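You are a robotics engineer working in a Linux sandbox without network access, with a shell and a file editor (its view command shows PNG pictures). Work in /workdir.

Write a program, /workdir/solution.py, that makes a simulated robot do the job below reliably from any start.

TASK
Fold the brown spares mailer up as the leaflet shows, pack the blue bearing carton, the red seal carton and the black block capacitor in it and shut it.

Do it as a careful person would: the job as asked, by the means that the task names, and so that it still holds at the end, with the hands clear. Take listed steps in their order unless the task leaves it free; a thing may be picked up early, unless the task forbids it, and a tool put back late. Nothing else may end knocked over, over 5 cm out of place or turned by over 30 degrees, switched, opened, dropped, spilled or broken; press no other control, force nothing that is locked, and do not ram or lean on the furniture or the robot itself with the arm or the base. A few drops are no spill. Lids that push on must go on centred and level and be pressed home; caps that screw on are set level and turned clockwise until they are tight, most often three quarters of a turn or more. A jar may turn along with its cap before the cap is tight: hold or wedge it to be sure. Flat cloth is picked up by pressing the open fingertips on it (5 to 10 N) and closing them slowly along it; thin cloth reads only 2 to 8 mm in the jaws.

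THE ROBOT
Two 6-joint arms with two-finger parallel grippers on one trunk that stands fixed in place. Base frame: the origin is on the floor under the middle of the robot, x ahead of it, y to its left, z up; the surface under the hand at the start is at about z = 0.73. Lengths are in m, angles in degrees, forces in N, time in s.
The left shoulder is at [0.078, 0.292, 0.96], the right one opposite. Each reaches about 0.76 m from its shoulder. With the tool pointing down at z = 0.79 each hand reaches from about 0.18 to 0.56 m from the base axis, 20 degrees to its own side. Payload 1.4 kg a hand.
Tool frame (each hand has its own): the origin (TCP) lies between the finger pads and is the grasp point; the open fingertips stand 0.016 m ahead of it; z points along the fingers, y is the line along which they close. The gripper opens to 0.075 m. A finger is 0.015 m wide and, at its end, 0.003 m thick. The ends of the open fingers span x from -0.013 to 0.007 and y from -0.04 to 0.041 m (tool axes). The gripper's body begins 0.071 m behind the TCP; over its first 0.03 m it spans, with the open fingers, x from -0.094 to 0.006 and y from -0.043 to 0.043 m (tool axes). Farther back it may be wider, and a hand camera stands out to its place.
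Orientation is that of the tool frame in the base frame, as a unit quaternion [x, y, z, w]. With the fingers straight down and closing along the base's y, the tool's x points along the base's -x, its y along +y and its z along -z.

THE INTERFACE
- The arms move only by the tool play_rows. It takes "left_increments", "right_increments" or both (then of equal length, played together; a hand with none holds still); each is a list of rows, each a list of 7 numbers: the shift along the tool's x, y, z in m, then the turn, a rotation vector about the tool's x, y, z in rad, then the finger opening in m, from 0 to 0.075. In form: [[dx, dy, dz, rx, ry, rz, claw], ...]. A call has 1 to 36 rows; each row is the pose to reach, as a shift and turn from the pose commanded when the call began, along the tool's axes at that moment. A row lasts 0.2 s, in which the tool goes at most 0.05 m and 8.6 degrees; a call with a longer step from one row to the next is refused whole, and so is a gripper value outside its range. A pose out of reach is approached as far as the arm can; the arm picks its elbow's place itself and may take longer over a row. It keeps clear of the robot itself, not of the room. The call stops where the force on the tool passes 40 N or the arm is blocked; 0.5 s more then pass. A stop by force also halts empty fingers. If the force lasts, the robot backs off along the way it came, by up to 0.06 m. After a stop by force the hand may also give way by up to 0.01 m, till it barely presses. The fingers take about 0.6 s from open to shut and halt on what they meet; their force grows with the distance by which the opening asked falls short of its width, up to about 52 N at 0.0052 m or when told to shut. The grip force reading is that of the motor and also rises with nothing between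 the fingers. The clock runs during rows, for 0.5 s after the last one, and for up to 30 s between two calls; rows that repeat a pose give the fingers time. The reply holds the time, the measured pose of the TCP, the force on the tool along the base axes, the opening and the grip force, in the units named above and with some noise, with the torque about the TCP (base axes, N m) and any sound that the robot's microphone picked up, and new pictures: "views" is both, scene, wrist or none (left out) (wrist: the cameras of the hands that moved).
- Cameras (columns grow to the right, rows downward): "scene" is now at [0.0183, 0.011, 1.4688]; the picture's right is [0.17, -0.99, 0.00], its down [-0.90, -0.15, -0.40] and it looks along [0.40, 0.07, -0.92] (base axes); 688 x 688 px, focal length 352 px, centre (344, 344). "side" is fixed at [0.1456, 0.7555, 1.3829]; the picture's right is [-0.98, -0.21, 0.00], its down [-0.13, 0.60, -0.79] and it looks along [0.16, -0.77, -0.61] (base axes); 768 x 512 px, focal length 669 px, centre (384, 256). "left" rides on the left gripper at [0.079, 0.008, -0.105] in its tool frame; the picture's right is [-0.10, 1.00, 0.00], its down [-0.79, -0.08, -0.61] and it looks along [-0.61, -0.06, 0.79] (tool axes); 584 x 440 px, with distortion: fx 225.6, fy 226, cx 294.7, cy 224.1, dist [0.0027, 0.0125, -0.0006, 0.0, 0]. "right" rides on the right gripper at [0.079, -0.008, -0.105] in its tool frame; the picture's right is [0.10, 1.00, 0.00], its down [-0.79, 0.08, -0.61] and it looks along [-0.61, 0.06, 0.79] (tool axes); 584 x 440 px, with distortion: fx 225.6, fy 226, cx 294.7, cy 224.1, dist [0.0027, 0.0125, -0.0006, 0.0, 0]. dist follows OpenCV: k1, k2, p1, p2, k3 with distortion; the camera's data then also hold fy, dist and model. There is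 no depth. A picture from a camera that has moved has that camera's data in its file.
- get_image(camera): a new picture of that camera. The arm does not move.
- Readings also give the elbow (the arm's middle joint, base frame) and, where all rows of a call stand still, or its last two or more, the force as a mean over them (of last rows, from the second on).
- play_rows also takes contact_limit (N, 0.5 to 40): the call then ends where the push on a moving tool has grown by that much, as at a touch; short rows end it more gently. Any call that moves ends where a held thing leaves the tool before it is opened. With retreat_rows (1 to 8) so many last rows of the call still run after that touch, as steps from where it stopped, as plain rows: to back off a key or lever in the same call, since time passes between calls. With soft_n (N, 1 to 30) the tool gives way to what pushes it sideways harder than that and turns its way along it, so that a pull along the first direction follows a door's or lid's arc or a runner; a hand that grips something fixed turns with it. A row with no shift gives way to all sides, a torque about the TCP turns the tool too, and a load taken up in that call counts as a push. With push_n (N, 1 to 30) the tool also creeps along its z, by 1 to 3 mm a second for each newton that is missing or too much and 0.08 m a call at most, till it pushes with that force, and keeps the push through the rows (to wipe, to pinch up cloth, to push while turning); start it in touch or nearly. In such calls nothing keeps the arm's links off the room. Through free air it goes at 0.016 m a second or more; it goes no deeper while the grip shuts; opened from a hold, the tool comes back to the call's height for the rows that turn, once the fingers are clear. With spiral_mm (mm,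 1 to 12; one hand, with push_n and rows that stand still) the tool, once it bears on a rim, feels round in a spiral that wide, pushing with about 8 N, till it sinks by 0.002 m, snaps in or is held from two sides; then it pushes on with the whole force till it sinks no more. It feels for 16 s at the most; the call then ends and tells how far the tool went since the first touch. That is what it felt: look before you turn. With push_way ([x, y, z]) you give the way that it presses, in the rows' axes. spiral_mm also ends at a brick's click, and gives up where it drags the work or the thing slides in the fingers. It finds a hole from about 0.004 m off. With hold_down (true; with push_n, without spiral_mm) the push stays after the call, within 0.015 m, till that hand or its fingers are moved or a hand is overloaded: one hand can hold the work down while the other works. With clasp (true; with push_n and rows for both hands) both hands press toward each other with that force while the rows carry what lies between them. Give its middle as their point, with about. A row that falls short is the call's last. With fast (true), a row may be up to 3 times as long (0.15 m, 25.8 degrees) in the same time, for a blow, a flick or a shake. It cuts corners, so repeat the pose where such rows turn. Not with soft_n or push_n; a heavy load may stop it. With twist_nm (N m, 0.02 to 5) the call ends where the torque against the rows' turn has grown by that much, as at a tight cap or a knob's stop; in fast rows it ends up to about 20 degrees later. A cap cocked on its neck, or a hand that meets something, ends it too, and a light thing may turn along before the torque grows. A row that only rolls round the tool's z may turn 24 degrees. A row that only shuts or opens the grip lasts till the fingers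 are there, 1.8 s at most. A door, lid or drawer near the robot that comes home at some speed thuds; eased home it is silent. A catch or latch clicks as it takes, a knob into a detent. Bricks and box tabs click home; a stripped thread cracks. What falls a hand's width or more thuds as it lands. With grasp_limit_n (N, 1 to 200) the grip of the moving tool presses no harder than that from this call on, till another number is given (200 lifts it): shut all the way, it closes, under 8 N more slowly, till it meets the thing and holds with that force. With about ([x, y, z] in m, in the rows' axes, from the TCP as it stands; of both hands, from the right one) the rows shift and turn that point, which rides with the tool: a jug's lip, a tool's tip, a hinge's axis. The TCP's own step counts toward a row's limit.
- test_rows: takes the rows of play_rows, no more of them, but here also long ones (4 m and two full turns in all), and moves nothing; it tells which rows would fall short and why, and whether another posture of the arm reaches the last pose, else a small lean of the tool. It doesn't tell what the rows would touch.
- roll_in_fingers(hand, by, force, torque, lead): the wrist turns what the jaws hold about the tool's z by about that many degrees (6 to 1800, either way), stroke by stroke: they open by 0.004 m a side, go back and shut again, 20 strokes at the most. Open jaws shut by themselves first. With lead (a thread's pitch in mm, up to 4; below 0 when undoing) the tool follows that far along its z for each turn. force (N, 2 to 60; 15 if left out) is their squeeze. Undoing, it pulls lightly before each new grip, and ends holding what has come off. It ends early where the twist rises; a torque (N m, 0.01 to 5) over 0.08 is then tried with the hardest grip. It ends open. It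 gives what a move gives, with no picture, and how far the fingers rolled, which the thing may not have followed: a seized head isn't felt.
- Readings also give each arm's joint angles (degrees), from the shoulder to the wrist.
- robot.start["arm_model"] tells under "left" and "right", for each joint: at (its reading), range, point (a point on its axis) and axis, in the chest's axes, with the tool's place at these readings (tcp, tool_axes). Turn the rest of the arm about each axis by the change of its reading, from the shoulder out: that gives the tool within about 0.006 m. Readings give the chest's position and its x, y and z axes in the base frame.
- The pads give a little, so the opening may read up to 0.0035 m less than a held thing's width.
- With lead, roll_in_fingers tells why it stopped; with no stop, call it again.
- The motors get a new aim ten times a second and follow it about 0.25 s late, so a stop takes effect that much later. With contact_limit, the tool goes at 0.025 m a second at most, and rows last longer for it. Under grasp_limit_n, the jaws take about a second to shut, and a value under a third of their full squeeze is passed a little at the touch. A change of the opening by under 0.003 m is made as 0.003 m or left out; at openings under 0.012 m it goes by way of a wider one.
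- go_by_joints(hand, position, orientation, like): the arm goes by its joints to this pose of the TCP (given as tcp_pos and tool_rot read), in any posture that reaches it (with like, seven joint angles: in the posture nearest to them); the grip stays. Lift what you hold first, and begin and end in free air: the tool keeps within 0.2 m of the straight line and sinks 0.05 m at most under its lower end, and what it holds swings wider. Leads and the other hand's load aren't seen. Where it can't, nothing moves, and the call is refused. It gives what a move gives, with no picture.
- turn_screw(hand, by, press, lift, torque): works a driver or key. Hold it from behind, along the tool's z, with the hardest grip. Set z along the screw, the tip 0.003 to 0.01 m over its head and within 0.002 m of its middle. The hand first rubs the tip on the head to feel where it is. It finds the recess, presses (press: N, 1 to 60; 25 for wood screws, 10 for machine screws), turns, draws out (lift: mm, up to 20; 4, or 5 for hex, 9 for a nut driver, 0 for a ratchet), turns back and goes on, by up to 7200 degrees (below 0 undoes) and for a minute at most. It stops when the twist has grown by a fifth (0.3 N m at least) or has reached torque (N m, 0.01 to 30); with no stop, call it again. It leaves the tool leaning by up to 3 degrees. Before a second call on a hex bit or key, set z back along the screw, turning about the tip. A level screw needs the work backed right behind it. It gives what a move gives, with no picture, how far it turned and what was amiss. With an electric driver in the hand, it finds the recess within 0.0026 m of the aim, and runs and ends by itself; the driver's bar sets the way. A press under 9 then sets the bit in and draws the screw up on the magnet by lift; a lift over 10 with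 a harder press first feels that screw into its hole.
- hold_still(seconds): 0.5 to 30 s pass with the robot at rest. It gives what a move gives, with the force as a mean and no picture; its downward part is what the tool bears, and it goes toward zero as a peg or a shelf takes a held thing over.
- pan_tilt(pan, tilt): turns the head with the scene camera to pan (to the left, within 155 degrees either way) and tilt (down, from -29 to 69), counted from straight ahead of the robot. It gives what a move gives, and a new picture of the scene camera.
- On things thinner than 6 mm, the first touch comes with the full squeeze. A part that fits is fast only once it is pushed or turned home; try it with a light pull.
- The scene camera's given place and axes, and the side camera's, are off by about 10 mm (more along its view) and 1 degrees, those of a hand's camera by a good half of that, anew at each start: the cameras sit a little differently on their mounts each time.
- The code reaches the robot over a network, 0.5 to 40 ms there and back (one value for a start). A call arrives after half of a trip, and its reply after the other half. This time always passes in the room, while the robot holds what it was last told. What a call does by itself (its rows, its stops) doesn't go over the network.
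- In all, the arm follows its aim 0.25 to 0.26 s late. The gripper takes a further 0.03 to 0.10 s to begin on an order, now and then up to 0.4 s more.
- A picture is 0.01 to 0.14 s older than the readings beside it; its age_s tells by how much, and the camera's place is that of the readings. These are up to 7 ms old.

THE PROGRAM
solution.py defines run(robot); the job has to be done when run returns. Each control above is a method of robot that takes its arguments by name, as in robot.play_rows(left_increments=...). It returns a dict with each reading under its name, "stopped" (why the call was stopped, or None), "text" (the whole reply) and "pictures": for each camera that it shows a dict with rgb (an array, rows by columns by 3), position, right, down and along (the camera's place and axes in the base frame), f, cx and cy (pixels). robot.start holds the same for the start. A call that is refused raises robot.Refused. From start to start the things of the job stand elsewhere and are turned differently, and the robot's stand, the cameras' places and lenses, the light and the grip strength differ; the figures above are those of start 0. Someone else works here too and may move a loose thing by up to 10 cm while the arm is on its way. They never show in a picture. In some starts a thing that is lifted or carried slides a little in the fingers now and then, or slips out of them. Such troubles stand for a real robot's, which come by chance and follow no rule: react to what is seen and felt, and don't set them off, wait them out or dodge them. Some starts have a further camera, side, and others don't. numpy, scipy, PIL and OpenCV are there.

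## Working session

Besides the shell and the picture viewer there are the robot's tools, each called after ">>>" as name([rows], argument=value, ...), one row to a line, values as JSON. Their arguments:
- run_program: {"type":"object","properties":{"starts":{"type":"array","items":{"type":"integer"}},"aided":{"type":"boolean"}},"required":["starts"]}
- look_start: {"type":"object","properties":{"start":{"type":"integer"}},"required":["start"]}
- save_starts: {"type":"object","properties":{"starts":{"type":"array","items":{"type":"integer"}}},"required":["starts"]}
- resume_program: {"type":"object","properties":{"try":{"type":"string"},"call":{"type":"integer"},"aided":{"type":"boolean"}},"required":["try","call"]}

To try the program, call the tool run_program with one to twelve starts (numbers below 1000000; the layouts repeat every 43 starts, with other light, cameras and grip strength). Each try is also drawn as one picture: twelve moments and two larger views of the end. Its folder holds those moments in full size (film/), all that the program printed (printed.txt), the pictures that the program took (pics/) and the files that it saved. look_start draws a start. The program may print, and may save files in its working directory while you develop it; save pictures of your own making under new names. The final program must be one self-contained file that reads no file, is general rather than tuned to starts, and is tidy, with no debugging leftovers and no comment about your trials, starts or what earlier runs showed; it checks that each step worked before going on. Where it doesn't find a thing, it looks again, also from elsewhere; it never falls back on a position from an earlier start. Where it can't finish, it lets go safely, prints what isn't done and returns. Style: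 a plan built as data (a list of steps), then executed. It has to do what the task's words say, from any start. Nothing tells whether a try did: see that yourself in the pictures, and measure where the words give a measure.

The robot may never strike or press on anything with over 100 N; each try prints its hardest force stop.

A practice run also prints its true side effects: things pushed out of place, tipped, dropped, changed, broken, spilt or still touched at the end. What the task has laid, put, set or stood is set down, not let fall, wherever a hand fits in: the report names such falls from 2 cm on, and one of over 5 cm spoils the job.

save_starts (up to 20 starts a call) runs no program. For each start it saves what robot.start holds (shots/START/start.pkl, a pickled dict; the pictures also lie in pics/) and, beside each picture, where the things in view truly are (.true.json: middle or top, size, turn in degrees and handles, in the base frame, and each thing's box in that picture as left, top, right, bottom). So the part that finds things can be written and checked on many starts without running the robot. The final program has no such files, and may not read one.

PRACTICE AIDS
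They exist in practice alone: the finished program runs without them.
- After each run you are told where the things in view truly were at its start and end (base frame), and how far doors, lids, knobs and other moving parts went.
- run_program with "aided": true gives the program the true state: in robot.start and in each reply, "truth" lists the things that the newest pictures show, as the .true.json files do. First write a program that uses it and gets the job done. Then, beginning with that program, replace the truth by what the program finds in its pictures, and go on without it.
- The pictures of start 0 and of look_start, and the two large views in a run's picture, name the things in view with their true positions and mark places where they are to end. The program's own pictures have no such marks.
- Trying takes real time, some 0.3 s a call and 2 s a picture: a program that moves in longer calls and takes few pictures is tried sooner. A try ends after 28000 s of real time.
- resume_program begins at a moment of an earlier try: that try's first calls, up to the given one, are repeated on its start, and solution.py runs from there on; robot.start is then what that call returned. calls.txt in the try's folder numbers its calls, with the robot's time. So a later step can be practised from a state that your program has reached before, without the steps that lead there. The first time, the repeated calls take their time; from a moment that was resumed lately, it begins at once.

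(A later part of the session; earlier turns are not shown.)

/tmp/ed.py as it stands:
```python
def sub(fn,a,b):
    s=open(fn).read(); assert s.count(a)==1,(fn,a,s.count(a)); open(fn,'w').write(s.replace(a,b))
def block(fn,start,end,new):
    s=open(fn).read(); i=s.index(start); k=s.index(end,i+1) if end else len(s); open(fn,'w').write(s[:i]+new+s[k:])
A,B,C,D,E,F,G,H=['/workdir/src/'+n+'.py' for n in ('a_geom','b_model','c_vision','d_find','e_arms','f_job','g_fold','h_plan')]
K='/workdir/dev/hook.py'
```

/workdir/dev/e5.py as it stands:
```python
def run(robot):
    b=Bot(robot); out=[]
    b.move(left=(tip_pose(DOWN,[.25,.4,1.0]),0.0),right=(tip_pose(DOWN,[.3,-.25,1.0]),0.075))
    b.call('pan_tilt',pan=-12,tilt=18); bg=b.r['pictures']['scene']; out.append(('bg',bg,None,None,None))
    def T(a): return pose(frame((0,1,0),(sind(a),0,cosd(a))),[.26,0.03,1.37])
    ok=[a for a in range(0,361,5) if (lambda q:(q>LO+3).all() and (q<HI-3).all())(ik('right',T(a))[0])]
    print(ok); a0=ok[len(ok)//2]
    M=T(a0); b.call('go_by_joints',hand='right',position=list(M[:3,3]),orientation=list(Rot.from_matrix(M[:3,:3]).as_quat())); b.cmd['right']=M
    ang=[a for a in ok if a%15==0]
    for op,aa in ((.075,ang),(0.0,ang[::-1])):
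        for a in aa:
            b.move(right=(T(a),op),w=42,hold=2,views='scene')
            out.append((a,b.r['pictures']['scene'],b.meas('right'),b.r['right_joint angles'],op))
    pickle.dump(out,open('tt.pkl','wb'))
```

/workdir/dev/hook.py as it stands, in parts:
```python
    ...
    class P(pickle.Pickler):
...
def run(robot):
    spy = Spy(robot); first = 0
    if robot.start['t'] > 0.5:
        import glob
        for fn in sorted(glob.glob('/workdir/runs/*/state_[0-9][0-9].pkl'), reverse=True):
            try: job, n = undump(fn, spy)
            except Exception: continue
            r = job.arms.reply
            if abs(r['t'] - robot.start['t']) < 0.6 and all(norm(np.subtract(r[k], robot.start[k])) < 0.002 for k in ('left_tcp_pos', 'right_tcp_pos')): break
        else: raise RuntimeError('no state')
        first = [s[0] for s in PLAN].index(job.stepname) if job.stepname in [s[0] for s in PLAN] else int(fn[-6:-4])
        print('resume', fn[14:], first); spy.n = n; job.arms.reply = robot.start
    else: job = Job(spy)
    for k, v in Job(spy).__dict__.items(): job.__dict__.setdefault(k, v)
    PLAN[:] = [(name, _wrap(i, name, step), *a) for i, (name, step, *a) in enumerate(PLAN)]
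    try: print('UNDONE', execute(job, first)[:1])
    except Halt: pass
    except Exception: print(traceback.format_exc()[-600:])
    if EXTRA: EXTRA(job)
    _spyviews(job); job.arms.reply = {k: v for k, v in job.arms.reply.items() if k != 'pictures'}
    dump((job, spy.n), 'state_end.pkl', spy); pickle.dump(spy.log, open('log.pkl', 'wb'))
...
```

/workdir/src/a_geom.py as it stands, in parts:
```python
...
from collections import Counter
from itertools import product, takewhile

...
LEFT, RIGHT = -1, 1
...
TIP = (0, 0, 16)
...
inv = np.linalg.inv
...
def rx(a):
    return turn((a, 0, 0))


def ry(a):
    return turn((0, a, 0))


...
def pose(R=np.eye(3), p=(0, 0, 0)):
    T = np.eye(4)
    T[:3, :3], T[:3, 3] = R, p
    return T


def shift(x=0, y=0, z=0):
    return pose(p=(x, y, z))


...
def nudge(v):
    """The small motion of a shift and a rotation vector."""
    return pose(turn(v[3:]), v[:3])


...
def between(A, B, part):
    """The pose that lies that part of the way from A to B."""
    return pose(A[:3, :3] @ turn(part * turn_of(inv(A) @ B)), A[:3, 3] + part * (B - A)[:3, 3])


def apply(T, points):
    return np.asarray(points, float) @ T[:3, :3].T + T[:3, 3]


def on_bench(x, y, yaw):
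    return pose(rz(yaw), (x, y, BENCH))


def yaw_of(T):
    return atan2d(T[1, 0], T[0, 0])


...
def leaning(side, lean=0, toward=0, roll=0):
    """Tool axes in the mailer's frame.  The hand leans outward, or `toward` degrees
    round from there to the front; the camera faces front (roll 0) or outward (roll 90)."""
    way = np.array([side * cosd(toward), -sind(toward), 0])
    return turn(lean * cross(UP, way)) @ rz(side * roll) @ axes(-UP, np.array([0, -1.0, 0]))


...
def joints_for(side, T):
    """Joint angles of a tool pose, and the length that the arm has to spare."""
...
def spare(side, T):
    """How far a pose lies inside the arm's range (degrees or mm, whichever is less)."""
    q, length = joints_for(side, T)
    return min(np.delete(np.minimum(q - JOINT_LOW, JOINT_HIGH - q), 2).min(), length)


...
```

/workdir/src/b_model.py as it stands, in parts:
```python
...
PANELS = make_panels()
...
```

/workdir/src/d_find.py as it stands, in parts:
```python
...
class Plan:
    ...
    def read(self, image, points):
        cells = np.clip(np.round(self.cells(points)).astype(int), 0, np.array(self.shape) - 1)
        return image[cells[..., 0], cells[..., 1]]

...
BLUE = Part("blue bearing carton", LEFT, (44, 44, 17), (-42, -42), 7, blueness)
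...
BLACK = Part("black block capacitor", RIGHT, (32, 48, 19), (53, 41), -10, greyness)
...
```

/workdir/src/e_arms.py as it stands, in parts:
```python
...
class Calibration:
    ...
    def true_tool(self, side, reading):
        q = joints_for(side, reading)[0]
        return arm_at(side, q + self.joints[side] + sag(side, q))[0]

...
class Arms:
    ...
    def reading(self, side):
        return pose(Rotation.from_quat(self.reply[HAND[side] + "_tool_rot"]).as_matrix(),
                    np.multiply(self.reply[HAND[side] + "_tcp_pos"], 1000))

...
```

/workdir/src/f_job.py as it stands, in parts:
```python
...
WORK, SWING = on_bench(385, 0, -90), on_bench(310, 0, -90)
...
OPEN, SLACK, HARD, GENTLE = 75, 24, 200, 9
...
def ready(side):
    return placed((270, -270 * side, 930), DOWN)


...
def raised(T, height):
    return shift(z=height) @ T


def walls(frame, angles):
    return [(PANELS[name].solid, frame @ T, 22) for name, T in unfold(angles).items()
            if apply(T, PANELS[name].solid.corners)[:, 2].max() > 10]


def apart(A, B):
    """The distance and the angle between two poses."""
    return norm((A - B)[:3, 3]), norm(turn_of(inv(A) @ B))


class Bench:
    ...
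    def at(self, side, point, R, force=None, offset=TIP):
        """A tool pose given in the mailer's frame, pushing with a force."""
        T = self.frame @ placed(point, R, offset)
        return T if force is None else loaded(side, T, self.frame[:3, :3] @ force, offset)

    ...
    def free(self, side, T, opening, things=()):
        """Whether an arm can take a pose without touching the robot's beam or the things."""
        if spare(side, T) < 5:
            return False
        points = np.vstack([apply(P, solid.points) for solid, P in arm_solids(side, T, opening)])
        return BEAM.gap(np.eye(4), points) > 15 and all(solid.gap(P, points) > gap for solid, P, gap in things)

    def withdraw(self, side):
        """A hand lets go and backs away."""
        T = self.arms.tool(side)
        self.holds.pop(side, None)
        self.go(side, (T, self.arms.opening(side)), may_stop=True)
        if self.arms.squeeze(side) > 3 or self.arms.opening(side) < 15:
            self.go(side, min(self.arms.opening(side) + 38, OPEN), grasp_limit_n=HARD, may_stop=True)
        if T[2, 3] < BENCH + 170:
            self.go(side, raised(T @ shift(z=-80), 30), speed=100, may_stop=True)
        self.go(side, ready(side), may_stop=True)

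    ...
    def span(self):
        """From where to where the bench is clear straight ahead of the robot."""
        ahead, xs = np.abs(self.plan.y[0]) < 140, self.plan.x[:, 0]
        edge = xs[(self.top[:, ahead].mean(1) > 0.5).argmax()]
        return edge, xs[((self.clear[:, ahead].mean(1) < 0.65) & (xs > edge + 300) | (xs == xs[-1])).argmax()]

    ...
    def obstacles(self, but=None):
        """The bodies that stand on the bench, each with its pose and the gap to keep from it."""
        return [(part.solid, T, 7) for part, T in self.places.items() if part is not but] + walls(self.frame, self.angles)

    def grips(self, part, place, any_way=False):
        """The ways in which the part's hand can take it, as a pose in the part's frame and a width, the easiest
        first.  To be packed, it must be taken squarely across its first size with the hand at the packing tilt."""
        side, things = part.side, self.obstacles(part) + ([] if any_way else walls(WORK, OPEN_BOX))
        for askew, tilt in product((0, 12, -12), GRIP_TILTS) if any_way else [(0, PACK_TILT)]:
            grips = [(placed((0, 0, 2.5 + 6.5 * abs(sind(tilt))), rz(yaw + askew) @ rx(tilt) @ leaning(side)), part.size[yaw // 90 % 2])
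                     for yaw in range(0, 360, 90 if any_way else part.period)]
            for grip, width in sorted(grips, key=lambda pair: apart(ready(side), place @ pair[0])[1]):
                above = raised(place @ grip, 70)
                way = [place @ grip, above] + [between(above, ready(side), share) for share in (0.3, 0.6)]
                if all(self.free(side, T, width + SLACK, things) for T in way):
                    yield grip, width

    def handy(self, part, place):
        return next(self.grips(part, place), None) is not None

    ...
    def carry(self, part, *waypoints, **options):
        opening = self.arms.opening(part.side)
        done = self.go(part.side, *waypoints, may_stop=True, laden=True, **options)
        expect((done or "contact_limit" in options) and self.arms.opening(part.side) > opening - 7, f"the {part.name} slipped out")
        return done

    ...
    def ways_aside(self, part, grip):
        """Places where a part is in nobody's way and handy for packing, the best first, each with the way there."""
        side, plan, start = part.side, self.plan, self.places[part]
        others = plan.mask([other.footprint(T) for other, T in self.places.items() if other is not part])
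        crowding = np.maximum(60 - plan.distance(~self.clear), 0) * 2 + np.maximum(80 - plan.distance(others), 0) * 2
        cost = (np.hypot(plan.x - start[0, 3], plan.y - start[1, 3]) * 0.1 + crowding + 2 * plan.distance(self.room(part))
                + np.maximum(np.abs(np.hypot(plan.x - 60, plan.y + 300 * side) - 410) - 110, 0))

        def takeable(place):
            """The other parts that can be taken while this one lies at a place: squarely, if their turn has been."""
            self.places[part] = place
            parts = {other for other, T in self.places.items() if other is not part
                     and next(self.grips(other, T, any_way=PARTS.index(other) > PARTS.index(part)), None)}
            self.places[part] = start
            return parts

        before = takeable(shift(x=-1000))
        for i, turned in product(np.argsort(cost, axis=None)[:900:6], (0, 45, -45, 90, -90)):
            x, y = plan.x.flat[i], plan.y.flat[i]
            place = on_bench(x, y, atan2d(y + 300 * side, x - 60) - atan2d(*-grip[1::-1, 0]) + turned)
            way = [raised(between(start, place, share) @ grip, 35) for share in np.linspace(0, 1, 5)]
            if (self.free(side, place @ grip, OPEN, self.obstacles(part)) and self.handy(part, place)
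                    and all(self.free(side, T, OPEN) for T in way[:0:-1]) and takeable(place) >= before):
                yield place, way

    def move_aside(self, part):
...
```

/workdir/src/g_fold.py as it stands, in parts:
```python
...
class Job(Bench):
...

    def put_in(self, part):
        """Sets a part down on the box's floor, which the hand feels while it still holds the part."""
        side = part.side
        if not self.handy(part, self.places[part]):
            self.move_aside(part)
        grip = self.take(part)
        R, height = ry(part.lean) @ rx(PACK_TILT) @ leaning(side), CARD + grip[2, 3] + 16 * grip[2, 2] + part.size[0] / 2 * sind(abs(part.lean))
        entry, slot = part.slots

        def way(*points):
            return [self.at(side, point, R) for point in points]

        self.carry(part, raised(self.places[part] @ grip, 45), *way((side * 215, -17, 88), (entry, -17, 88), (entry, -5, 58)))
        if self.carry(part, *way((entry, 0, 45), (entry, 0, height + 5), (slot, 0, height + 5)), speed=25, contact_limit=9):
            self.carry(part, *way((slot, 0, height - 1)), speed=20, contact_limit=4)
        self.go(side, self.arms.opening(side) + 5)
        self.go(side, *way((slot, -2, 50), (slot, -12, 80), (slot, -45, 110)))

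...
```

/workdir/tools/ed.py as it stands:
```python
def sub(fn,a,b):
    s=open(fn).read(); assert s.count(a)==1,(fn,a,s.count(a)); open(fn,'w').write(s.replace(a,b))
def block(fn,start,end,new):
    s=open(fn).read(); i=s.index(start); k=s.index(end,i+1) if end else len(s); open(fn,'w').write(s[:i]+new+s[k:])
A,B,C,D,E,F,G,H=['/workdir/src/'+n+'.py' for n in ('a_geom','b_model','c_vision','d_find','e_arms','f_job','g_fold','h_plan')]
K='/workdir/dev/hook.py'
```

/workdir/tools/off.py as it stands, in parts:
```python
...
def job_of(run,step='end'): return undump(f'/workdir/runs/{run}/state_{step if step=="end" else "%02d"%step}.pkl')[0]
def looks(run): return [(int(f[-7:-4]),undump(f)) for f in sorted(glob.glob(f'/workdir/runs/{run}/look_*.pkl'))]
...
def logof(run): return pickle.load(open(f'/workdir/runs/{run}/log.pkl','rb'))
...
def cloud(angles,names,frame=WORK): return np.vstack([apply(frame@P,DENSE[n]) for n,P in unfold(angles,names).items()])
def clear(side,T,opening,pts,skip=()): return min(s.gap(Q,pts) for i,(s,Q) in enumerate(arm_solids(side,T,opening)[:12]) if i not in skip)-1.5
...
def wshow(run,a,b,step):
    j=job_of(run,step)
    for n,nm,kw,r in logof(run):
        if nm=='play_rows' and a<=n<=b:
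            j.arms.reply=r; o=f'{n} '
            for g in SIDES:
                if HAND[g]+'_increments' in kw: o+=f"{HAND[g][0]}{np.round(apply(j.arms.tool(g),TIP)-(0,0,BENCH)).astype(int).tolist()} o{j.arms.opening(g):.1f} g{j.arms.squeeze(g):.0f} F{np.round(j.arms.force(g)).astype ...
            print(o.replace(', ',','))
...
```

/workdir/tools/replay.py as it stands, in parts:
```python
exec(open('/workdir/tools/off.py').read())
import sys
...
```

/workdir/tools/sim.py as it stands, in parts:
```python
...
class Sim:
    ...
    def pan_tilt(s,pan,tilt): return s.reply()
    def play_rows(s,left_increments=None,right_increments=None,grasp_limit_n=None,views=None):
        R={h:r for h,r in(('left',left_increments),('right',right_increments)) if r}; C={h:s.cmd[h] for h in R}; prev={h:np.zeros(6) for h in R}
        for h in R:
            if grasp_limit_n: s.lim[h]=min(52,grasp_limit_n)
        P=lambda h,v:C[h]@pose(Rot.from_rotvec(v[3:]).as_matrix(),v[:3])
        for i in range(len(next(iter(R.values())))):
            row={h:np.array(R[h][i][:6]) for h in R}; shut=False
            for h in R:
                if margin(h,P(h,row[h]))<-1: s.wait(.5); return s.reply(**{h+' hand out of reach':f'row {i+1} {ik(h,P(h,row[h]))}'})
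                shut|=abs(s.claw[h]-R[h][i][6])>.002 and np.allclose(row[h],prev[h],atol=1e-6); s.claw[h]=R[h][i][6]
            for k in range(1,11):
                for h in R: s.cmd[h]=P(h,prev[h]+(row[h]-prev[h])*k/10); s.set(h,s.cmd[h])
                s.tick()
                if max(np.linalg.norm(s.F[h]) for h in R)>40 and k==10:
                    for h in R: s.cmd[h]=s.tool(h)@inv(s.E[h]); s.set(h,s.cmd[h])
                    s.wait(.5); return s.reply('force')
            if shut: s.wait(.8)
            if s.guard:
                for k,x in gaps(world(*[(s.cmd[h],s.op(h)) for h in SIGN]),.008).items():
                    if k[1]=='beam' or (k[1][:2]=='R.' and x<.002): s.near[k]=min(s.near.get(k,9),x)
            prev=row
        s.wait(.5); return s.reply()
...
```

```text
truly, at the end (base frame, m): brown spares mailer middle [0.383, -0.004, 0.731], turned -88.0 degrees; red seal carton middle [0.382, -0.002, 0.743], turned -3.0 degrees; brown spares mailer right wall top middle [0.386, -0.094, 0.795], turned to 80.4 degrees (shut 90.0, open 0.0); brown spares mailer left wall top middle [0.379, 0.086, 0.795], turned to 80.0 degrees (shut 90.0, open 0.0); brown spares mailer left front ear middle [0.35, 0.085, 0.762], turned to 89.5 degrees (shut 90.0, open 0.0); brown spares mailer right outer wall middle [0.386, -0.098, 0.763], turned to 89.6 degrees (shut 90.0, open 0.0); brown spares mailer left outer wall middle [0.379, 0.089, 0.763], turned to 89.6 degrees (shut 90.0, open 0.0); brown spares mailer right inner wall middle [0.386, -0.091, 0.765], turned to 98.8 degrees (shut 90.0, open 0.0); brown spares mailer left inner wall middle [0.379, 0.082, 0.765], turned to 99.2 degrees (shut 90.0, open 0.0); brown spares mailer right lid wing middle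 [0.387, -0.081, 0.77], turned to 103.2 degrees (shut 90.0, open 0.0); brown spares mailer left lid wing middle [0.381, 0.074, 0.77], turned to 99.3 degrees (shut 90.0, open 0.0); large former block middle [0.37, 0.44, 0.736], turned -8.0 degrees; brown spares mailer right back ear middle [0.414, -0.093, 0.761], turned to 89.5 degrees (shut 90.0, open 0.0); brown spares mailer left back ear middle [0.407, 0.087, 0.761], turned to 89.5 degrees (shut 90.0, open 0.0); brown spares mailer lid middle [0.383, -0.004, 0.792], turned to 91.4 degrees (shut 90.0, open 0.0); brown spares mailer front wall middle [0.331, -0.006, 0.763], turned to 89.2 degrees (shut 90.0, open 0.0)
truly, parts that move: brown spares mailer front wall turns from 90 (shut) to 0 (open) degrees: 0 at the start, -26.5 to 90.5 on the way, 89.2 at the end; brown spares mailer left front ear turns from 90 (shut) to 0 (open) degrees: -0 at the start, -0 to 172 on the way, 89.5 at the end; brown spares mailer left outer wall turns from 90 (shut) to 0 (open) degrees: -0 at the start, -4.5 to 90.4 on the way, 89.6 at the end; brown spares mailer left lid wing turns from 90 (shut) to 0 (open) degrees: 0 at the start, -1.2 to 172 on the way, 99.3 at the end; brown spares mailer back wall turns from 90 (shut) to 0 (open) degrees: -0 at the start, -0 to 138.6 on the way, 91.2 at the end; brown spares mailer left wall top turns from 90 (shut) to 0 (open) degrees: -0 at the start, -0.1 to 98.2 on the way, 80 at the end; brown spares mailer left back ear turns from 90 (shut) to 0 (open) degrees: 0 at the start, -0.3 to 170.1 on the way, 89.5 at the end; brown spares mailer right front ear turns from 90 (shut) to 0 (open) degrees: -0 at the start, -0 to 172 on the way, 89.5 at the end
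   blu inside 0.54 [-41.    0.3] 91
   red inside 0.49 [ 3.  -0.9] 91
   bla inside 0.28 [42.9  6. ] 176
UNDONE []

start 223: the program ran to its end; ended at 654 s after 484 calls; force stops 0; side effects: none; picture: runs/120_start223/film.png
truly, at the start (base frame, m): brown spares mailer middle [0.437, 0.112, 0.731], turned -111.0 degrees; blue bearing carton middle [0.62, 0.433, 0.738], turned -3.0 degrees; brown spares mailer inside top [0.441, 0.11, 0.733], turned -111.0 degrees; red seal carton middle [0.711, 0.324, 0.74], turned -41.0 degrees; black block capacitor middle [0.485, -0.167, 0.739], turned 155.0 degrees; brown spares mailer right front ear middle [0.321, 0.036, 0.731], turned to -0.0 degrees (shut 90.0, open 0.0); brown spares mailer right inner wall middle [0.367, -0.069, 0.731], turned to -0.0 degrees (shut 90.0, open 0.0); brown spares mailer right wall top middle [0.38, -0.038, 0.731], turned to -0.0 degrees (shut 90.0, open 0.0); brown spares mailer right outer wall middle [0.392, -0.005, 0.731], turned to -0.0 degrees (shut 90.0, open 0.0); brown spares mailer left front ear middle [0.402, 0.246, 0.731], turned to -0.0 degrees (shut 90.0, open 0.0); brown spares mailer front wall middle [0.36, 0.141, 0.731], turned to 0.0 degrees (shut 90.0, open 0.0); brown spares mailer left wall top middle [0.495, 0.261, 0.731], turned to -0.0 degrees (shut 90.0, open 0.0); brown spares mailer left inner wall middle [0.507, 0.292, 0.731], turned to -0.0 degrees (shut 90.0, open 0.0); brown spares mailer left outer wall middle [0.483, 0.228, 0.731], turned to -0.0 degrees (shut 90.0, open 0.0); brown spares mailer right back ear middle [0.473, -0.023, 0.731], turned to 0.0 degrees (shut 90.0, open 0.0); brown spares mailer left back ear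 middle [0.554, 0.187, 0.731], turned to 0.0 degrees (shut 90.0, open 0.0)
truly, at the end (base frame, m): brown spares mailer middle [0.386, 0.005, 0.731], turned -89.0 degrees; blue bearing carton middle [0.384, 0.049, 0.741], turned 0.0 degrees; red seal carton middle [0.381, 0.005, 0.743], turned -95.0 degrees; black block capacitor middle [0.386, -0.042, 0.742], turned -180.0 degrees; brown spares mailer right wall top middle [0.387, -0.085, 0.795], turned to 81.1 degrees (shut 90.0, open 0.0); brown spares mailer left wall top middle [0.384, 0.095, 0.795], turned to 81.1 degrees (shut 90.0, open 0.0); brown spares mailer right front ear middle [0.358, -0.085, 0.762], turned to 89.5 degrees (shut 90.0, open 0.0); brown spares mailer left front ear middle [0.355, 0.095, 0.762], turned to 89.5 degrees (shut 90.0, open 0.0); brown spares mailer right outer wall middle [0.387, -0.088, 0.763], turned to 89.6 degrees (shut 90.0, open 0.0); brown spares mailer right inner wall middle [0.387, -0.081, 0.765], turned to 98.1 degrees (shut 90.0, open 0.0); brown spares mailer left outer wall middle [0.384, 0.099, 0.763], turned to 89.6 degrees (shut 90.0, open 0.0); brown spares mailer left inner wall middle [0.384, 0.092, 0.765], turned to 98.2 degrees (shut 90.0, open 0.0); brown spares mailer right lid wing middle [0.388, -0.071, 0.77], turned to 103.2 degrees (shut 90.0, open 0.0); brown spares mailer left lid wing middle [0.386, 0.083, 0.77], turned to 101.7 degrees (shut 90.0, open 0.0); brown spares mailer right back ear middle [0.415, -0.084, 0.761], turned to 89.5 degrees (shut 90.0, open 0.0); brown spares mailer left back ear middle [0.412, 0.096, 0.761], turned to 89.5 degrees (shut 90.0, open 0.0)
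truly, parts that move: brown spares mailer right front ear turns from 90 (shut) to 0 (open) degrees: -0 at the start, -0 to 171.2 on the way, 89.5 at the end; brown spares mailer right inner wall turns from 90 (shut) to 0 (open) degrees: -0 at the start, -0 to 110.7 on the way, 98.1 at the end; brown spares mailer right wall top turns from 90 (shut) to 0 (open) degrees: -0 at the start, -0.1 to 98 on the way, 81.1 at the end; brown spares mailer right outer wall turns from 90 (shut) to 0 (open) degrees: -0 at the start, -0 to 90.4 on the way, 89.6 at the end; brown spares mailer left front ear turns from 90 (shut) to 0 (open) degrees: -0 at the start, -0 to 172 on the way, 89.5 at the end; brown spares mailer front wall turns from 90 (shut) to 0 (open) degrees: 0 at the start, -27.1 to 90.2 on the way, 89.2 at the end; brown spares mailer left wall top turns from 90 (shut) to 0 (open) degrees: -0 at the start, -0 to 98.2 on the way, 81.1 at the end; brown spares mailer left inner wall turns from 90 (shut) to 0 (open) degrees: -0 at the start, -0 to 111.6 on the way, 98.2 at the end
   blu inside 0.54 [-41.    0.9] 90
   red inside 0.46 [ 3. -5.] 95
   bla inside 0.32 [45.  3.] 175
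UNDONE []

start 224: the program ran to its end; ended at 638 s after 461 calls; force stops 0; side effects: none; picture: runs/120_start224/film.png
truly, at the start (base frame, m): brown spares mailer middle [0.336, 0.01, 0.731], turned -105.0 degrees; blue bearing carton middle [0.563, 0.294, 0.738], turned -39.0 degrees; brown spares mailer inside top [0.34, 0.009, 0.733], turned -105.0 degrees; red seal carton middle [0.323, 0.327, 0.74], turned -53.0 degrees; black block capacitor middle [0.539, -0.209, 0.739], turned -169.0 degrees; brown spares mailer left inner wall middle [0.385, 0.197, 0.731], turned to -0.0 degrees (shut 90.0, open 0.0); brown spares mailer left wall top middle [0.376, 0.165, 0.731], turned to -0.0 degrees (shut 90.0, open 0.0); brown spares mailer left front ear middle [0.285, 0.139, 0.731], turned to -0.0 degrees (shut 90.0, open 0.0); brown spares mailer right front ear middle [0.229, -0.079, 0.731], turned to -0.0 degrees (shut 90.0, open 0.0); brown spares mailer left outer wall middle [0.367, 0.131, 0.731], turned to -0.0 degrees (shut 90.0, open 0.0); brown spares mailer front wall middle [0.256, 0.031, 0.731], turned to 0.0 degrees (shut 90.0, open 0.0); brown spares mailer right outer wall middle [0.305, -0.111, 0.731], turned to -0.0 degrees (shut 90.0, open 0.0); brown spares mailer right wall top middle [0.296, -0.145, 0.731], turned to -0.0 degrees (shut 90.0, open 0.0); brown spares mailer right inner wall middle [0.287, -0.178, 0.731], turned to -0.0 degrees (shut 90.0, open 0.0); brown spares mailer left back ear middle [0.443, 0.098, 0.731], turned to 0.0 degrees (shut 90.0, open 0.0); brown spares mailer right back ear middle [0.387, -0.12, 0.731], turned to 0.0 degrees (shut 90.0, open 0.0)
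truly, at the end (base frame, m): brown spares mailer middle [0.381, -0.014, 0.731], turned -91.0 degrees; blue bearing carton middle [0.381, 0.029, 0.741], turned -2.0 degrees; brown spares mailer inside top [0.385, -0.015, 0.733], turned -91.0 degrees; red seal carton middle [0.377, -0.017, 0.743], turned -5.0 degrees; black block capacitor middle [0.377, -0.062, 0.742], turned 178.0 degrees; brown spares mailer right wall top middle [0.378, -0.105, 0.795], turned to 80.1 degrees (shut 90.0, open 0.0); brown spares mailer left wall top middle [0.383, 0.076, 0.795], turned to 80.4 degrees (shut 90.0, open 0.0); brown spares mailer right front ear middle [0.349, -0.104, 0.762], turned to 89.5 degrees (shut 90.0, open 0.0); brown spares mailer left front ear middle [0.353, 0.076, 0.762], turned to 89.5 degrees (shut 90.0, open 0.0); brown spares mailer right outer wall middle [0.378, -0.108, 0.763], turned to 89.6 degrees (shut 90.0, open 0.0); brown spares mailer right inner wall middle [0.379, -0.101, 0.765], turned to 99.1 degrees (shut 90.0, open 0.0); brown spares mailer left outer wall middle [0.383, 0.079, 0.763], turned to 89.6 degrees (shut 90.0, open 0.0); brown spares mailer right lid wing middle [0.38, -0.091, 0.77], turned to 103.2 degrees (shut 90.0, open 0.0); brown spares mailer left inner wall middle [0.383, 0.072, 0.765], turned to 98.9 degrees (shut 90.0, open 0.0); brown spares mailer left lid wing middle [0.384, 0.064, 0.77], turned to 99.0 degrees (shut 90.0, open 0.0); brown spares mailer right back ear middle [0.407, -0.105, 0.761], turned to 89.5 degrees (shut 90.0, open 0.0)
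truly, parts that move: brown spares mailer left inner wall turns from 90 (shut) to 0 (open) degrees: -0 at the start, -0 to 110.3 on the way, 98.9 at the end; brown spares mailer left wall top turns from 90 (shut) to 0 (open) degrees: -0 at the start, -0 to 98.1 on the way, 80.4 at the end; brown spares mailer left front ear turns from 90 (shut) to 0 (open) degrees: -0 at the start, -0 to 169.8 on the way, 89.5 at the end; brown spares mailer right front ear turns from 90 (shut) to 0 (open) degrees: -0 at the start, -0 to 172 on the way, 89.5 at the end; brown spares mailer left outer wall turns from 90 (shut) to 0 (open) degrees: -0 at the start, -5.1 to 90.4 on the way, 89.6 at the end; brown spares mailer front wall turns from 90 (shut) to 0 (open) degrees: 0 at the start, -26.8 to 90.7 on the way, 89.2 at the end; brown spares mailer right outer wall turns from 90 (shut) to 0 (open) degrees: -0 at the start, -0 to 90.4 on the way, 89.6 at the end; brown spares mailer right wall top turns from 90 (shut) to 0 (open) degrees: -0 at the start, -0.1 to 98.1 on the way, 80.1 at the end
4 [36-49] FAIL 333,18,-103/336,10,-105 :: move the red seal carton aside: the hand missed the red seal carton
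   blu inside 0.57 [-41.   -1.2] 90
   red inside 0.58 [ 5. -3.] 175
   bla inside 0.50 [45.  -0.8] 175
UNDONE []

start 225: the program ran to its end; ended at 583 s after 424 calls; force stops 0; side effects: none; picture: runs/120_start225/film.png
truly, at the start (base frame, m): brown spares mailer middle [0.328, 0.025, 0.731], turned -60.0 degrees; blue bearing carton middle [0.374, 0.317, 0.738], turned -32.0 degrees; brown spares mailer inside top [0.331, 0.027, 0.733], turned -60.0 degrees; red seal carton middle [0.292, 0.291, 0.74], turned 143.0 degrees; black block capacitor middle [0.493, -0.227, 0.739], turned 5.0 degrees; brown spares mailer front wall middle [0.257, -0.017, 0.731], turned to 0.0 degrees (shut 90.0, open 0.0); brown spares mailer right front ear middle [0.315, -0.114, 0.731], turned to -0.0 degrees (shut 90.0, open 0.0); brown spares mailer left wall top middle [0.247, 0.163, 0.731], turned to -0.0 degrees (shut 90.0, open 0.0); brown spares mailer left outer wall middle [0.264, 0.133, 0.731], turned to -0.0 degrees (shut 90.0, open 0.0); brown spares mailer left inner wall middle [0.23, 0.192, 0.731], turned to -0.0 degrees (shut 90.0, open 0.0); brown spares mailer left back ear middle [0.341, 0.163, 0.731], turned to 0.0 degrees (shut 90.0, open 0.0); brown spares mailer right outer wall middle [0.391, -0.083, 0.731], turned to -0.0 degrees (shut 90.0, open 0.0); brown spares mailer left front ear middle [0.2, 0.08, 0.731], turned to -0.0 degrees (shut 90.0, open 0.0); brown spares mailer right wall top middle [0.409, -0.113, 0.731], turned to -0.0 degrees (shut 90.0, open 0.0); brown spares mailer left lid wing middle [0.416, 0.199, 0.731], turned to 0.0 degrees (shut 90.0, open 0.0); brown spares mailer back wall middle [0.399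, 0.067, 0.731], turned to -0.0 degrees (shut 90.0, open 0.0)
truly, at the end (base frame, m): brown spares mailer middle [0.38, 0.006, 0.731], turned -87.0 degrees; red seal carton middle [0.381, 0.007, 0.743], turned 89.0 degrees; black block capacitor middle [0.38, -0.042, 0.742], turned 3.0 degrees; brown spares mailer left wall top middle [0.375, 0.096, 0.795], turned to 80.9 degrees (shut 90.0, open 0.0); brown spares mailer right wall top middle [0.386, -0.084, 0.795], turned to 80.5 degrees (shut 90.0, open 0.0); brown spares mailer right front ear middle [0.357, -0.086, 0.762], turned to 89.5 degrees (shut 90.0, open 0.0); brown spares mailer left front ear middle [0.346, 0.094, 0.762], turned to 89.5 degrees (shut 90.0, open 0.0); brown spares mailer left outer wall middle [0.375, 0.1, 0.763], turned to 89.6 degrees (shut 90.0, open 0.0); brown spares mailer right outer wall middle [0.386, -0.087, 0.763], turned to 89.6 degrees (shut 90.0, open 0.0); brown spares mailer left inner wall middle [0.375, 0.092, 0.765], turned to 98.3 degrees (shut 90.0, open 0.0); brown spares mailer right inner wall middle [0.386, -0.08, 0.765], turned to 98.8 degrees (shut 90.0, open 0.0); brown spares mailer left lid wing middle [0.377, 0.085, 0.769], turned to 99.0 degrees (shut 90.0, open 0.0); brown spares mailer right lid wing middle [0.386, -0.07, 0.77], turned to 103.2 degrees (shut 90.0, open 0.0); brown spares mailer left back ear middle [0.403, 0.098, 0.761], turned to 89.5 degrees (shut 90.0, open 0.0); brown spares mailer lid middle [0.381, 0.006, 0.792], turned to 91.4 degrees (shut 90.0, open 0.0); brown spares mailer front wall middle [0.328, 0.003, 0.763], turned to 89.2 degrees (shut 90.0, open 0.0)
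truly, parts that move: brown spares mailer front wall turns from 90 (shut) to 0 (open) degrees: 0 at the start, -27.9 to 90.8 on the way, 89.2 at the end; brown spares mailer right front ear turns from 90 (shut) to 0 (open) degrees: -0 at the start, -0 to 172 on the way, 89.5 at the end; brown spares mailer left wall top turns from 90 (shut) to 0 (open) degrees: -0 at the start, -0.1 to 98.2 on the way, 80.9 at the end; brown spares mailer left outer wall turns from 90 (shut) to 0 (open) degrees: -0 at the start, -5.1 to 90.4 on the way, 89.6 at the end; brown spares mailer left inner wall turns from 90 (shut) to 0 (open) degrees: -0 at the start, -0 to 111.5 on the way, 98.3 at the end; brown spares mailer left back ear turns from 90 (shut) to 0 (open) degrees: 0 at the start, 0 to 168.5 on the way, 89.5 at the end; brown spares mailer right outer wall turns from 90 (shut) to 0 (open) degrees: -0 at the start, -0 to 90.4 on the way, 89.6 at the end; brown spares mailer left front ear turns from 90 (shut) to 0 (open) degrees: -0 at the start, -0 to 171.9 on the way, 89.5 at the end
   blu inside 0.55 [-41.   -3.4] 91
   red inside 0.44 [ 3. -1.] 176
   bla inside 0.46 [45.  -0.6] 176
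UNDONE []

start 226: the program ran to its end; ended at 642 s after 480 calls; force stops 0; side effects: none; picture: runs/120_start226/film.png
truly, at the start (base frame, m): brown spares mailer middle [0.405, 0.043, 0.731], turned -130.0 degrees; blue bearing carton middle [0.307, 0.355, 0.738], turned 57.0 degrees; brown spares mailer inside top [0.408, 0.04, 0.733], turned -130.0 degrees; red seal carton middle [0.491, 0.312, 0.74], turned -55.0 degrees; black block capacitor middle [0.549, -0.267, 0.739], turned 175.0 degrees; brown spares mailer right wall top middle [0.303, -0.08, 0.731], turned to -0.0 degrees (shut 90.0, open 0.0); brown spares mailer right outer wall middle [0.325, -0.053, 0.731], turned to -0.0 degrees (shut 90.0, open 0.0); brown spares mailer right inner wall middle [0.281, -0.106, 0.731], turned to -0.0 degrees (shut 90.0, open 0.0); brown spares mailer right front ear middle [0.27, 0.009, 0.731], turned to -0.0 degrees (shut 90.0, open 0.0); brown spares mailer right back ear middle [0.396, -0.096, 0.731], turned to 0.0 degrees (shut 90.0, open 0.0); brown spares mailer front wall middle [0.342, 0.096, 0.731], turned to 0.0 degrees (shut 90.0, open 0.0); brown spares mailer left front ear middle [0.415, 0.181, 0.731], turned to -0.0 degrees (shut 90.0, open 0.0); brown spares mailer back wall middle [0.469, -0.01, 0.731], turned to -0.0 degrees (shut 90.0, open 0.0); brown spares mailer right lid wing middle [0.464, -0.143, 0.731], turned to 0.0 degrees (shut 90.0, open 0.0); brown spares mailer left outer wall middle [0.485, 0.139, 0.731], turned to -0.0 degrees (shut 90.0, open 0.0); brown spares mailer left wall top middle [0.508, 0.166, 0.731], turned to -0.0 degrees (shut 90.0, open 0.0)
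truly, at the end (base frame, m): brown spares mailer middle [0.386, -0.003, 0.731], turned -89.0 degrees; blue bearing carton middle [0.378, 0.04, 0.741], turned 3.0 degrees; brown spares mailer inside top [0.39, -0.003, 0.733], turned -89.0 degrees; red seal carton middle [0.385, -0.003, 0.743], turned -94.0 degrees; black block capacitor middle [0.385, -0.05, 0.742], turned -178.0 degrees; brown spares mailer left wall top middle [0.385, 0.087, 0.795], turned to 79.8 degrees (shut 90.0, open 0.0); brown spares mailer right wall top middle [0.388, -0.093, 0.795], turned to 79.9 degrees (shut 90.0, open 0.0); brown spares mailer right front ear middle [0.359, -0.094, 0.762], turned to 89.5 degrees (shut 90.0, open 0.0); brown spares mailer left front ear middle [0.355, 0.086, 0.762], turned to 89.5 degrees (shut 90.0, open 0.0); brown spares mailer left outer wall middle [0.385, 0.09, 0.763], turned to 89.6 degrees (shut 90.0, open 0.0); brown spares mailer right outer wall middle [0.388, -0.097, 0.763], turned to 89.6 degrees (shut 90.0, open 0.0); brown spares mailer left inner wall middle [0.385, 0.083, 0.765], turned to 99.4 degrees (shut 90.0, open 0.0); brown spares mailer right inner wall middle [0.388, -0.09, 0.765], turned to 99.4 degrees (shut 90.0, open 0.0); brown spares mailer left lid wing middle [0.386, 0.074, 0.77], turned to 101.4 degrees (shut 90.0, open 0.0); brown spares mailer right lid wing middle [0.389, -0.08, 0.77], turned to 103.2 degrees (shut 90.0, open 0.0); brown spares mailer left back ear middle [0.413, 0.087, 0.761], turned to 89.5 degrees (shut 90.0, open 0.0)
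truly, parts that move: brown spares mailer right wall top turns from 90 (shut) to 0 (open) degrees: -0 at the start, -0.1 to 98 on the way, 79.9 at the end; brown spares mailer right outer wall turns from 90 (shut) to 0 (open) degrees: -0 at the start, -0 to 90.4 on the way, 89.6 at the end; brown spares mailer right inner wall turns from 90 (shut) to 0 (open) degrees: -0 at the start, -0 to 110.8 on the way, 99.4 at the end; brown spares mailer right front ear turns from 90 (shut) to 0 (open) degrees: -0 at the start, -0 to 172 on the way, 89.5 at the end; brown spares mailer right back ear turns from 90 (shut) to 0 (open) degrees: 0 at the start, 0 to 170.8 on the way, 89.5 at the end; brown spares mailer front wall turns from 90 (shut) to 0 (open) degrees: 0 at the start, -27 to 90.2 on the way, 89.2 at the end; brown spares mailer left front ear turns from 90 (shut) to 0 (open) degrees: -0 at the start, -0 to 172 on the way, 89.5 at the end; brown spares mailer back wall turns from 90 (shut) to 0 (open) degrees: -0 at the start, -0 to 138.7 on the way, 91.2 at the end
   blu inside 0.61 [-41.   -3.2] 90
   red inside 0.51 [ 5. -1.] 175
   bla inside 0.38 [45.   1.1] -180
UNDONE []
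```

```bash
cd /workdir; cat > /tmp/t.py <<'E'
exec(open('/workdir/tools/off.py').read())
run='120_start219'
wshow(run,380,403,21)
for n,l in looks(run):
    if 375<n<410:
        print(n,l['caller'],np.round(l['frame'][:2,3]),round(yaw_of(l['frame'])),[(k[:5],np.round(np.array(t['centre'])*1e3).tolist(),t['yaw']) for k,t in l['truth'].items() if k in ('m',BLACK.name)])
j=job_of(run,21); print(j.places[BLACK][:2,3],yaw_of(j.places[BLACK]),j.span())
for n,nm,kw,r in logof(run):
    if 388<n<400: print(n,nm,len(kw.get('right_increments',[])),r['stopped'],r.get('right_joint angles'),np.round(np.array(r['right_tcp_pos'])*1e3))
E
python /tmp/t.py
```

```text
380 l[381,-2,13] o37.4 g9 F[1,0,-1] 
381 l[382,-3,11] o37.4 g9 F[0,-1,-1] 
384 l[382,-4,11] o42.4 g0 F[0,-1,1] 
385 l[337,-4,109] o42.4 g0 F[0,-2,0] 
386 l[350,-14,110] o75.0 g0 F[0,1,0] 
388 l[271,270,200] o75.0 g0 F[0,0,-1] 
392 r[500,-274,76] o56.4 g0 F[2,1,0] 
394 r[498,-273,38] o56.4 g0 F[-1,-1,0] 
395 r[498,-273,7] o56.4 g0 F[-1,0,0] 
396 r[497,-273,5] o31.6 g12 F[0,0,0] 
397 r[369,-57,57] o31.6 g12 F[-3,-3,2] 
398 r[383,-40,17] o31.6 g12 F[0,-1,2] 
399 r[382,-40,11] o31.6 g12 F[0,0,0] 
400 r[382,-40,10] o36.8 g0 F[0,1,0] 
401 r[337,-40,109] o36.8 g0 F[0,1,0] 
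402 r[351,17,111] o74.4 g0 F[0,0,0] 
387 sight_inside [382.   2.] -90 [('m', [391.0, 8.0, 731.0], -89.0), ('black', [511.0, -264.0, 739.0], 94.0)]
391 locate [382.   2.] -90 [('m', [391.0, 8.0, 731.0], -89.0), ('black', [511.0, -264.0, 739.0], 94.0)]
393 take [383.   1.] -90 [('m', [391.0, 8.0, 731.0], -89.0), ('black', [511.0, -264.0, 739.0], 94.0)]
403 sight_inside [383.   1.] -90 [('m', [331.0, -25.0, 88.0], -29.0), ('black', [393.0, -35.0, 739.0], 178.0)]
407 locate [383.   1.] -90 [('m', [331.0, -25.0, 88.0], -29.0), ('black', [393.0, -35.0, 739.0], 178.0)]
[ 500. -275.] -176.7480543996746 (330, 790)Traceback (most recent call last):
  File "/tmp/t.py", line 9, in <module>
    if 388<n<400: print(n,nm,len(kw.get('right_increments',[])),r['stopped'],r.get('right_joint angles'),np.round(np.array(r['right_tcp_pos'])*1e3))
                                                                                                                           ~^^^^^^^^^^^^^^^^^
KeyError: 'right_tcp_pos'
```

```bash
cd /workdir; cat > /tmp/t.py <<'E'
exec(open('/workdir/tools/off.py').read())
run='120_start219'
j=job_of(run,21); L={n:(kw,r) for n,nm,kw,r in logof(run)}
def rd(r,h): return pose(Rotation.from_quat(r[h+'_tool_rot']).as_matrix(),np.multiply(r[h+'_tcp_pos'],1000))
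A=rd(L[396][1],'right'); A_={**j.angles}
pts=cloud(A_,[n for n in PANELS if n!='base'],j.frame)
for v in L[397][0]['right_increments']:
    T=j.arms.calibration.true_tool(RIGHT,A@nudge(np.array(v[:6])*np.repeat([1e3,180/np.pi],3))); P=inv(j.frame)@T
    print(np.round(apply(P,TIP)),np.round(P[:3,2],1),round(clear(RIGHT,T,32,pts)),round(spare(RIGHT,T)),joints_for(RIGHT,T)[0])
print(L[396][1]['t'],L[397][1]['t'],L[397][1]['right_joint angles'])
E
python /tmp/t.py
```

```text
[274. 117.  27.] [ 0.5  0.  -0.9] 20 22 [ 10.4  49.7  82.4  51.  119.8  96.3]
[274. 117.  50.] [ 0.5  0.  -0.9] 20 22 [ 10.4  47.3  81.1  54.6 119.8  96.2]
[270. 107.  53.] [ 0.5  0.1 -0.9] -3 28 [ 11.5  43.6  87.2  49.6 120.5  89.9]
[266.  96.  56.] [ 0.5  0.1 -0.9] -19 34 [ 12.5  40.1  93.   44.9 120.9  83.6]
[262.  86.  59.] [ 0.5  0.2 -0.9] -1 41 [ 13.6  36.7  98.4  40.3 121.   77.2]
[257.  76.  61.] [ 0.5  0.2 -0.9] 19 47 [ 14.6  33.4 103.4  35.9 120.9  70.8]
[253.  66.  64.] [ 0.4  0.3 -0.8] 30 54 [ 15.7  30.2 108.2  31.8 120.6  64.5]
[249.  56.  67.] [ 0.4  0.3 -0.8] 22 58 [ 16.8  27.1 112.6  28.  120.   58.2]
[244.  46.  70.] [ 0.4  0.4 -0.8] 33 59 [ 17.9  24.  116.8  24.5 119.2  52.1]
[240.  35.  73.] [ 0.4  0.4 -0.8] 40 60 [ 19.1  21.1 120.7  21.4 118.1  46. ]
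[235.  25.  76.] [ 0.3  0.4 -0.8] 43 61 [ 20.2  18.2 124.4  18.7 116.9  40.1]
[230.  15.  78.] [ 0.3  0.5 -0.8] 43 63 [ 21.4  15.3 127.8  16.3 115.5  34.4]
[226.   5.  81.] [ 0.2  0.5 -0.8] 41 64 [ 22.6  12.5 130.9  14.5 113.9  28.8]
[221.  -6.  84.] [ 0.2  0.5 -0.8] 46 66 [ 23.8   9.7 133.8  13.  112.2  23.4]
[216. -16.  87.] [ 0.1  0.5 -0.9] 50 68 [ 25.    7.  136.4  12.1 110.4  18.1]
[189. -16.  87.] [ 0.1  0.5 -0.9] 39 66 [ 29.8   9.7 132.9  14.7 112.4  22.8]
[162. -16.  87.] [ 0.1  0.5 -0.9] 25 64 [ 34.2  12.7 128.8  17.5 114.   27.2]
[136. -17.  87.] [ 0.1  0.5 -0.9] 24 63 [ 38.2  15.9 124.2  20.5 115.4  31.3]
[108. -17.  87.] [ 0.1  0.5 -0.9] 10 61 [ 41.8  19.5 119.1  23.7 116.5  35.1]
[ 81. -17.  87.] [ 0.1  0.5 -0.9] 14 61 [ 45.   23.2 113.5  27.1 117.5  38.6]
[ 54. -17.  87.] [ 0.1  0.5 -0.9] 18 57 [ 47.9  27.2 107.4  30.8 118.2  41.8]
[ 54. -11.  72.] [ 0.1  0.5 -0.9] 12 60 [ 47.3  29.6 107.6  27.8 118.1  41. ]
[54. -5. 57.] [ 0.1  0.5 -0.9] 11 60 [ 46.6  32.1 107.6  25.  117.9  40.3]
547.8 552.9 [48.2, 32.6, 0.0, 105.9, 25.4, 117.8, 41.9]
```

```bash
cd /workdir; sed -n '/^class Solid/,/^def block/p' src/a_geom.py; cat > /tmp/e.py <<'E'
exec(open('/workdir/tools/ed.py').read())
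sub(F,'''    def withdraw(self, side):''','''    def free_way(self, side, poses, opening, things):
        """Whether an arm is free all the way from pose to pose."""
        steps = (between(A, B, share) for A, B in zip(poses, poses[1:])
                 for share in np.linspace(0, 1, 2 + int(max(np.divide(apart(A, B), (25, 10)))))[1:-1])
        return all(self.free(side, T, opening, things) for T in chain(poses, steps))

    def withdraw(self, side):''')
sub(F,'''                above = raised(place @ grip, 70)
                way = [place @ grip, above] + [between(above, ready(side), share) for share in (0.3, 0.6)]
                if all(self.free(side, T, width + SLACK, things) for T in way):
''','''                if self.free_way(side, [place @ grip, raised(place @ grip, 70), ready(side)], width + SLACK, things):
''')
sub(F,'''            way = [raised(between(start, place, share) @ grip, 35) for share in np.linspace(0, 1, 5)]
            if (self.free(side, place @ grip, OPEN, self.obstacles(part)) and self.handy(part, place)
                    and all(self.free(side, T, OPEN) for T in way[:0:-1]) and takeable(place) >= before):
''','''            way = [raised(between(start, place, share) @ grip, 35) for share in np.linspace(0, 1, 5)]
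            if (self.free(side, place @ grip, OPEN, self.obstacles(part)) and self.handy(part, place)
                    and self.free_way(side, way[1:] + [raised(place @ grip, 70), ready(side)], OPEN, walls(self.frame, self.angles))
                    and takeable(place) >= before):
''')
sub(G,'''        self.carry(part, raised(self.places[part] @ grip, 45), *way((side * 215, -17, 88), (entry, -17, 88), (entry, -5, 58)))
''','''        self.carry(part, *self.way_to_box(part, grip, *way((side * 215, -17, 88))), *way((entry, -17, 88), (entry, -5, 58)))
''')
sub(G,'''    def put_in(self, part):''','''    def way_to_box(self, part, grip, goal):
        """Waypoints that take a part to a pose beside the box, as low as the lid lets the hand pass."""
        side, held = part.side, self.places[part] @ grip
        ways = ([[raised(held, 45), goal]]
                + [[raised(held, 45), shift(y=-side * out) @ between(raised(held, 45), goal, 0.5), goal] for out in (40, 80)]
                + [[raised(held, 70), between(raised(held, 70), ready(side), share), goal] for share in (0.3, 0.6, 1)])
        return next((way for way in ways if self.free_way(side, way, OPEN, walls(self.frame, self.angles))), ways[-1])

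    def put_in(self, part):''')
E
python /tmp/e.py; sed -i 's/^from itertools import /from itertools import chain, /' src/a_geom.py; grep -n itertools src/a_geom.py; cat > /tmp/t.py <<'E'
exec(open('/workdir/tools/off.py').read())
from collections import Counter
j=job_of('120_start219',21); j.frame=WORK
rng=np.random.default_rng(0)
pts=cloud(j.angles,[n for n in PANELS if n!='base'])
for part in (BLUE,BLACK):
    side=part.side; R=ry(part.lean)@rx(30)@leaning(side); res=[]; t0=time.time(); kinds=Counter()
    for k in range(300):
        place=on_bench(rng.uniform(330,620),-side*rng.uniform(150,400),rng.uniform(-180,180))
        if k==0 and part is BLACK: place=job_of('120_start219',21).places[BLACK]
        j.places={part:place}
        g=next(j.grips(part,place),None)
        if g is None: kinds['none']+=1; continue
        grip,w=g; W=j.way_to_box(part,grip,j.at(side,(side*215,-17,88),R))
        kinds[len(W),round(max(T[2,3] for T in W)-730,-1),j.free_way(side,W,OPEN,walls(j.frame,j.angles))]+=1
        W=[ready(side),raised(place@grip,70)]+W
        res.append(min(clear(side,between(a,b,s),w,pts) for a,b in zip(W,W[1:]) for s in np.linspace(0,1,12)))
    print(part.name,len(res),np.percentile(res,[0,5,20,50]),kinds,time.time()-t0)
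E
python /tmp/t.py
```

```text
class Solid:
    """A convex body."""

    def __init__(self, corners):
        self.corners = np.array(corners, float)
        self.planes = np.unique(ConvexHull(self.corners).equations.round(5), axis=0)
        pairs = self.corners[:, None] * 2 / 3 + self.corners / 3
        self.points = pairs.reshape(-1, 3)[np.unique((pairs / 14).round().reshape(-1, 3), axis=0, return_index=True)[1]]
        self.points = np.vstack([self.corners, self.points])

    def gap(self, T, points):
        """About how near the points come to this body placed at T."""
        return (apply(inv(T), points) @ self.planes[:, :3].T + self.planes[:, 3]).max(1).min()

    def hit(self, T, origin, rays, grown=0.0):
        """How far each ray goes till it meets this body placed at T (inf if it misses)."""
        normals = self.planes[:, :3] @ T[:3, :3].T
        outside = normals @ (origin - T[:3, 3]) + self.planes[:, 3] - grown
        slope = rays @ normals.T
        t = -outside / np.where(np.abs(slope) < 1e-9, 1e-9, slope)
        enter = np.where(slope < 0, t, 0).max(1)
        leave = np.where(slope >= 0, t, np.inf).min(1)
        return np.where(enter < leave, enter, np.inf)


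def block(xs, ys, zs):
8:from itertools import chain, product, takewhile
blue bearing carton 261 [15.9 32.3 42.8 49.8] Counter({(2, 100.0, True): 214, (3, 100.0, True): 46, 'none': 39, (3, 220.0, False): 1}) 68.45347046852112
black block capacitor 222 [18.9 36.1 42.1 47.8] Counter({(2, 100.0, True): 179, 'none': 78, (3, 100.0, True): 41, (3, 220.0, False): 1, (3, 130.0, True): 1}) 66.67726278305054
```

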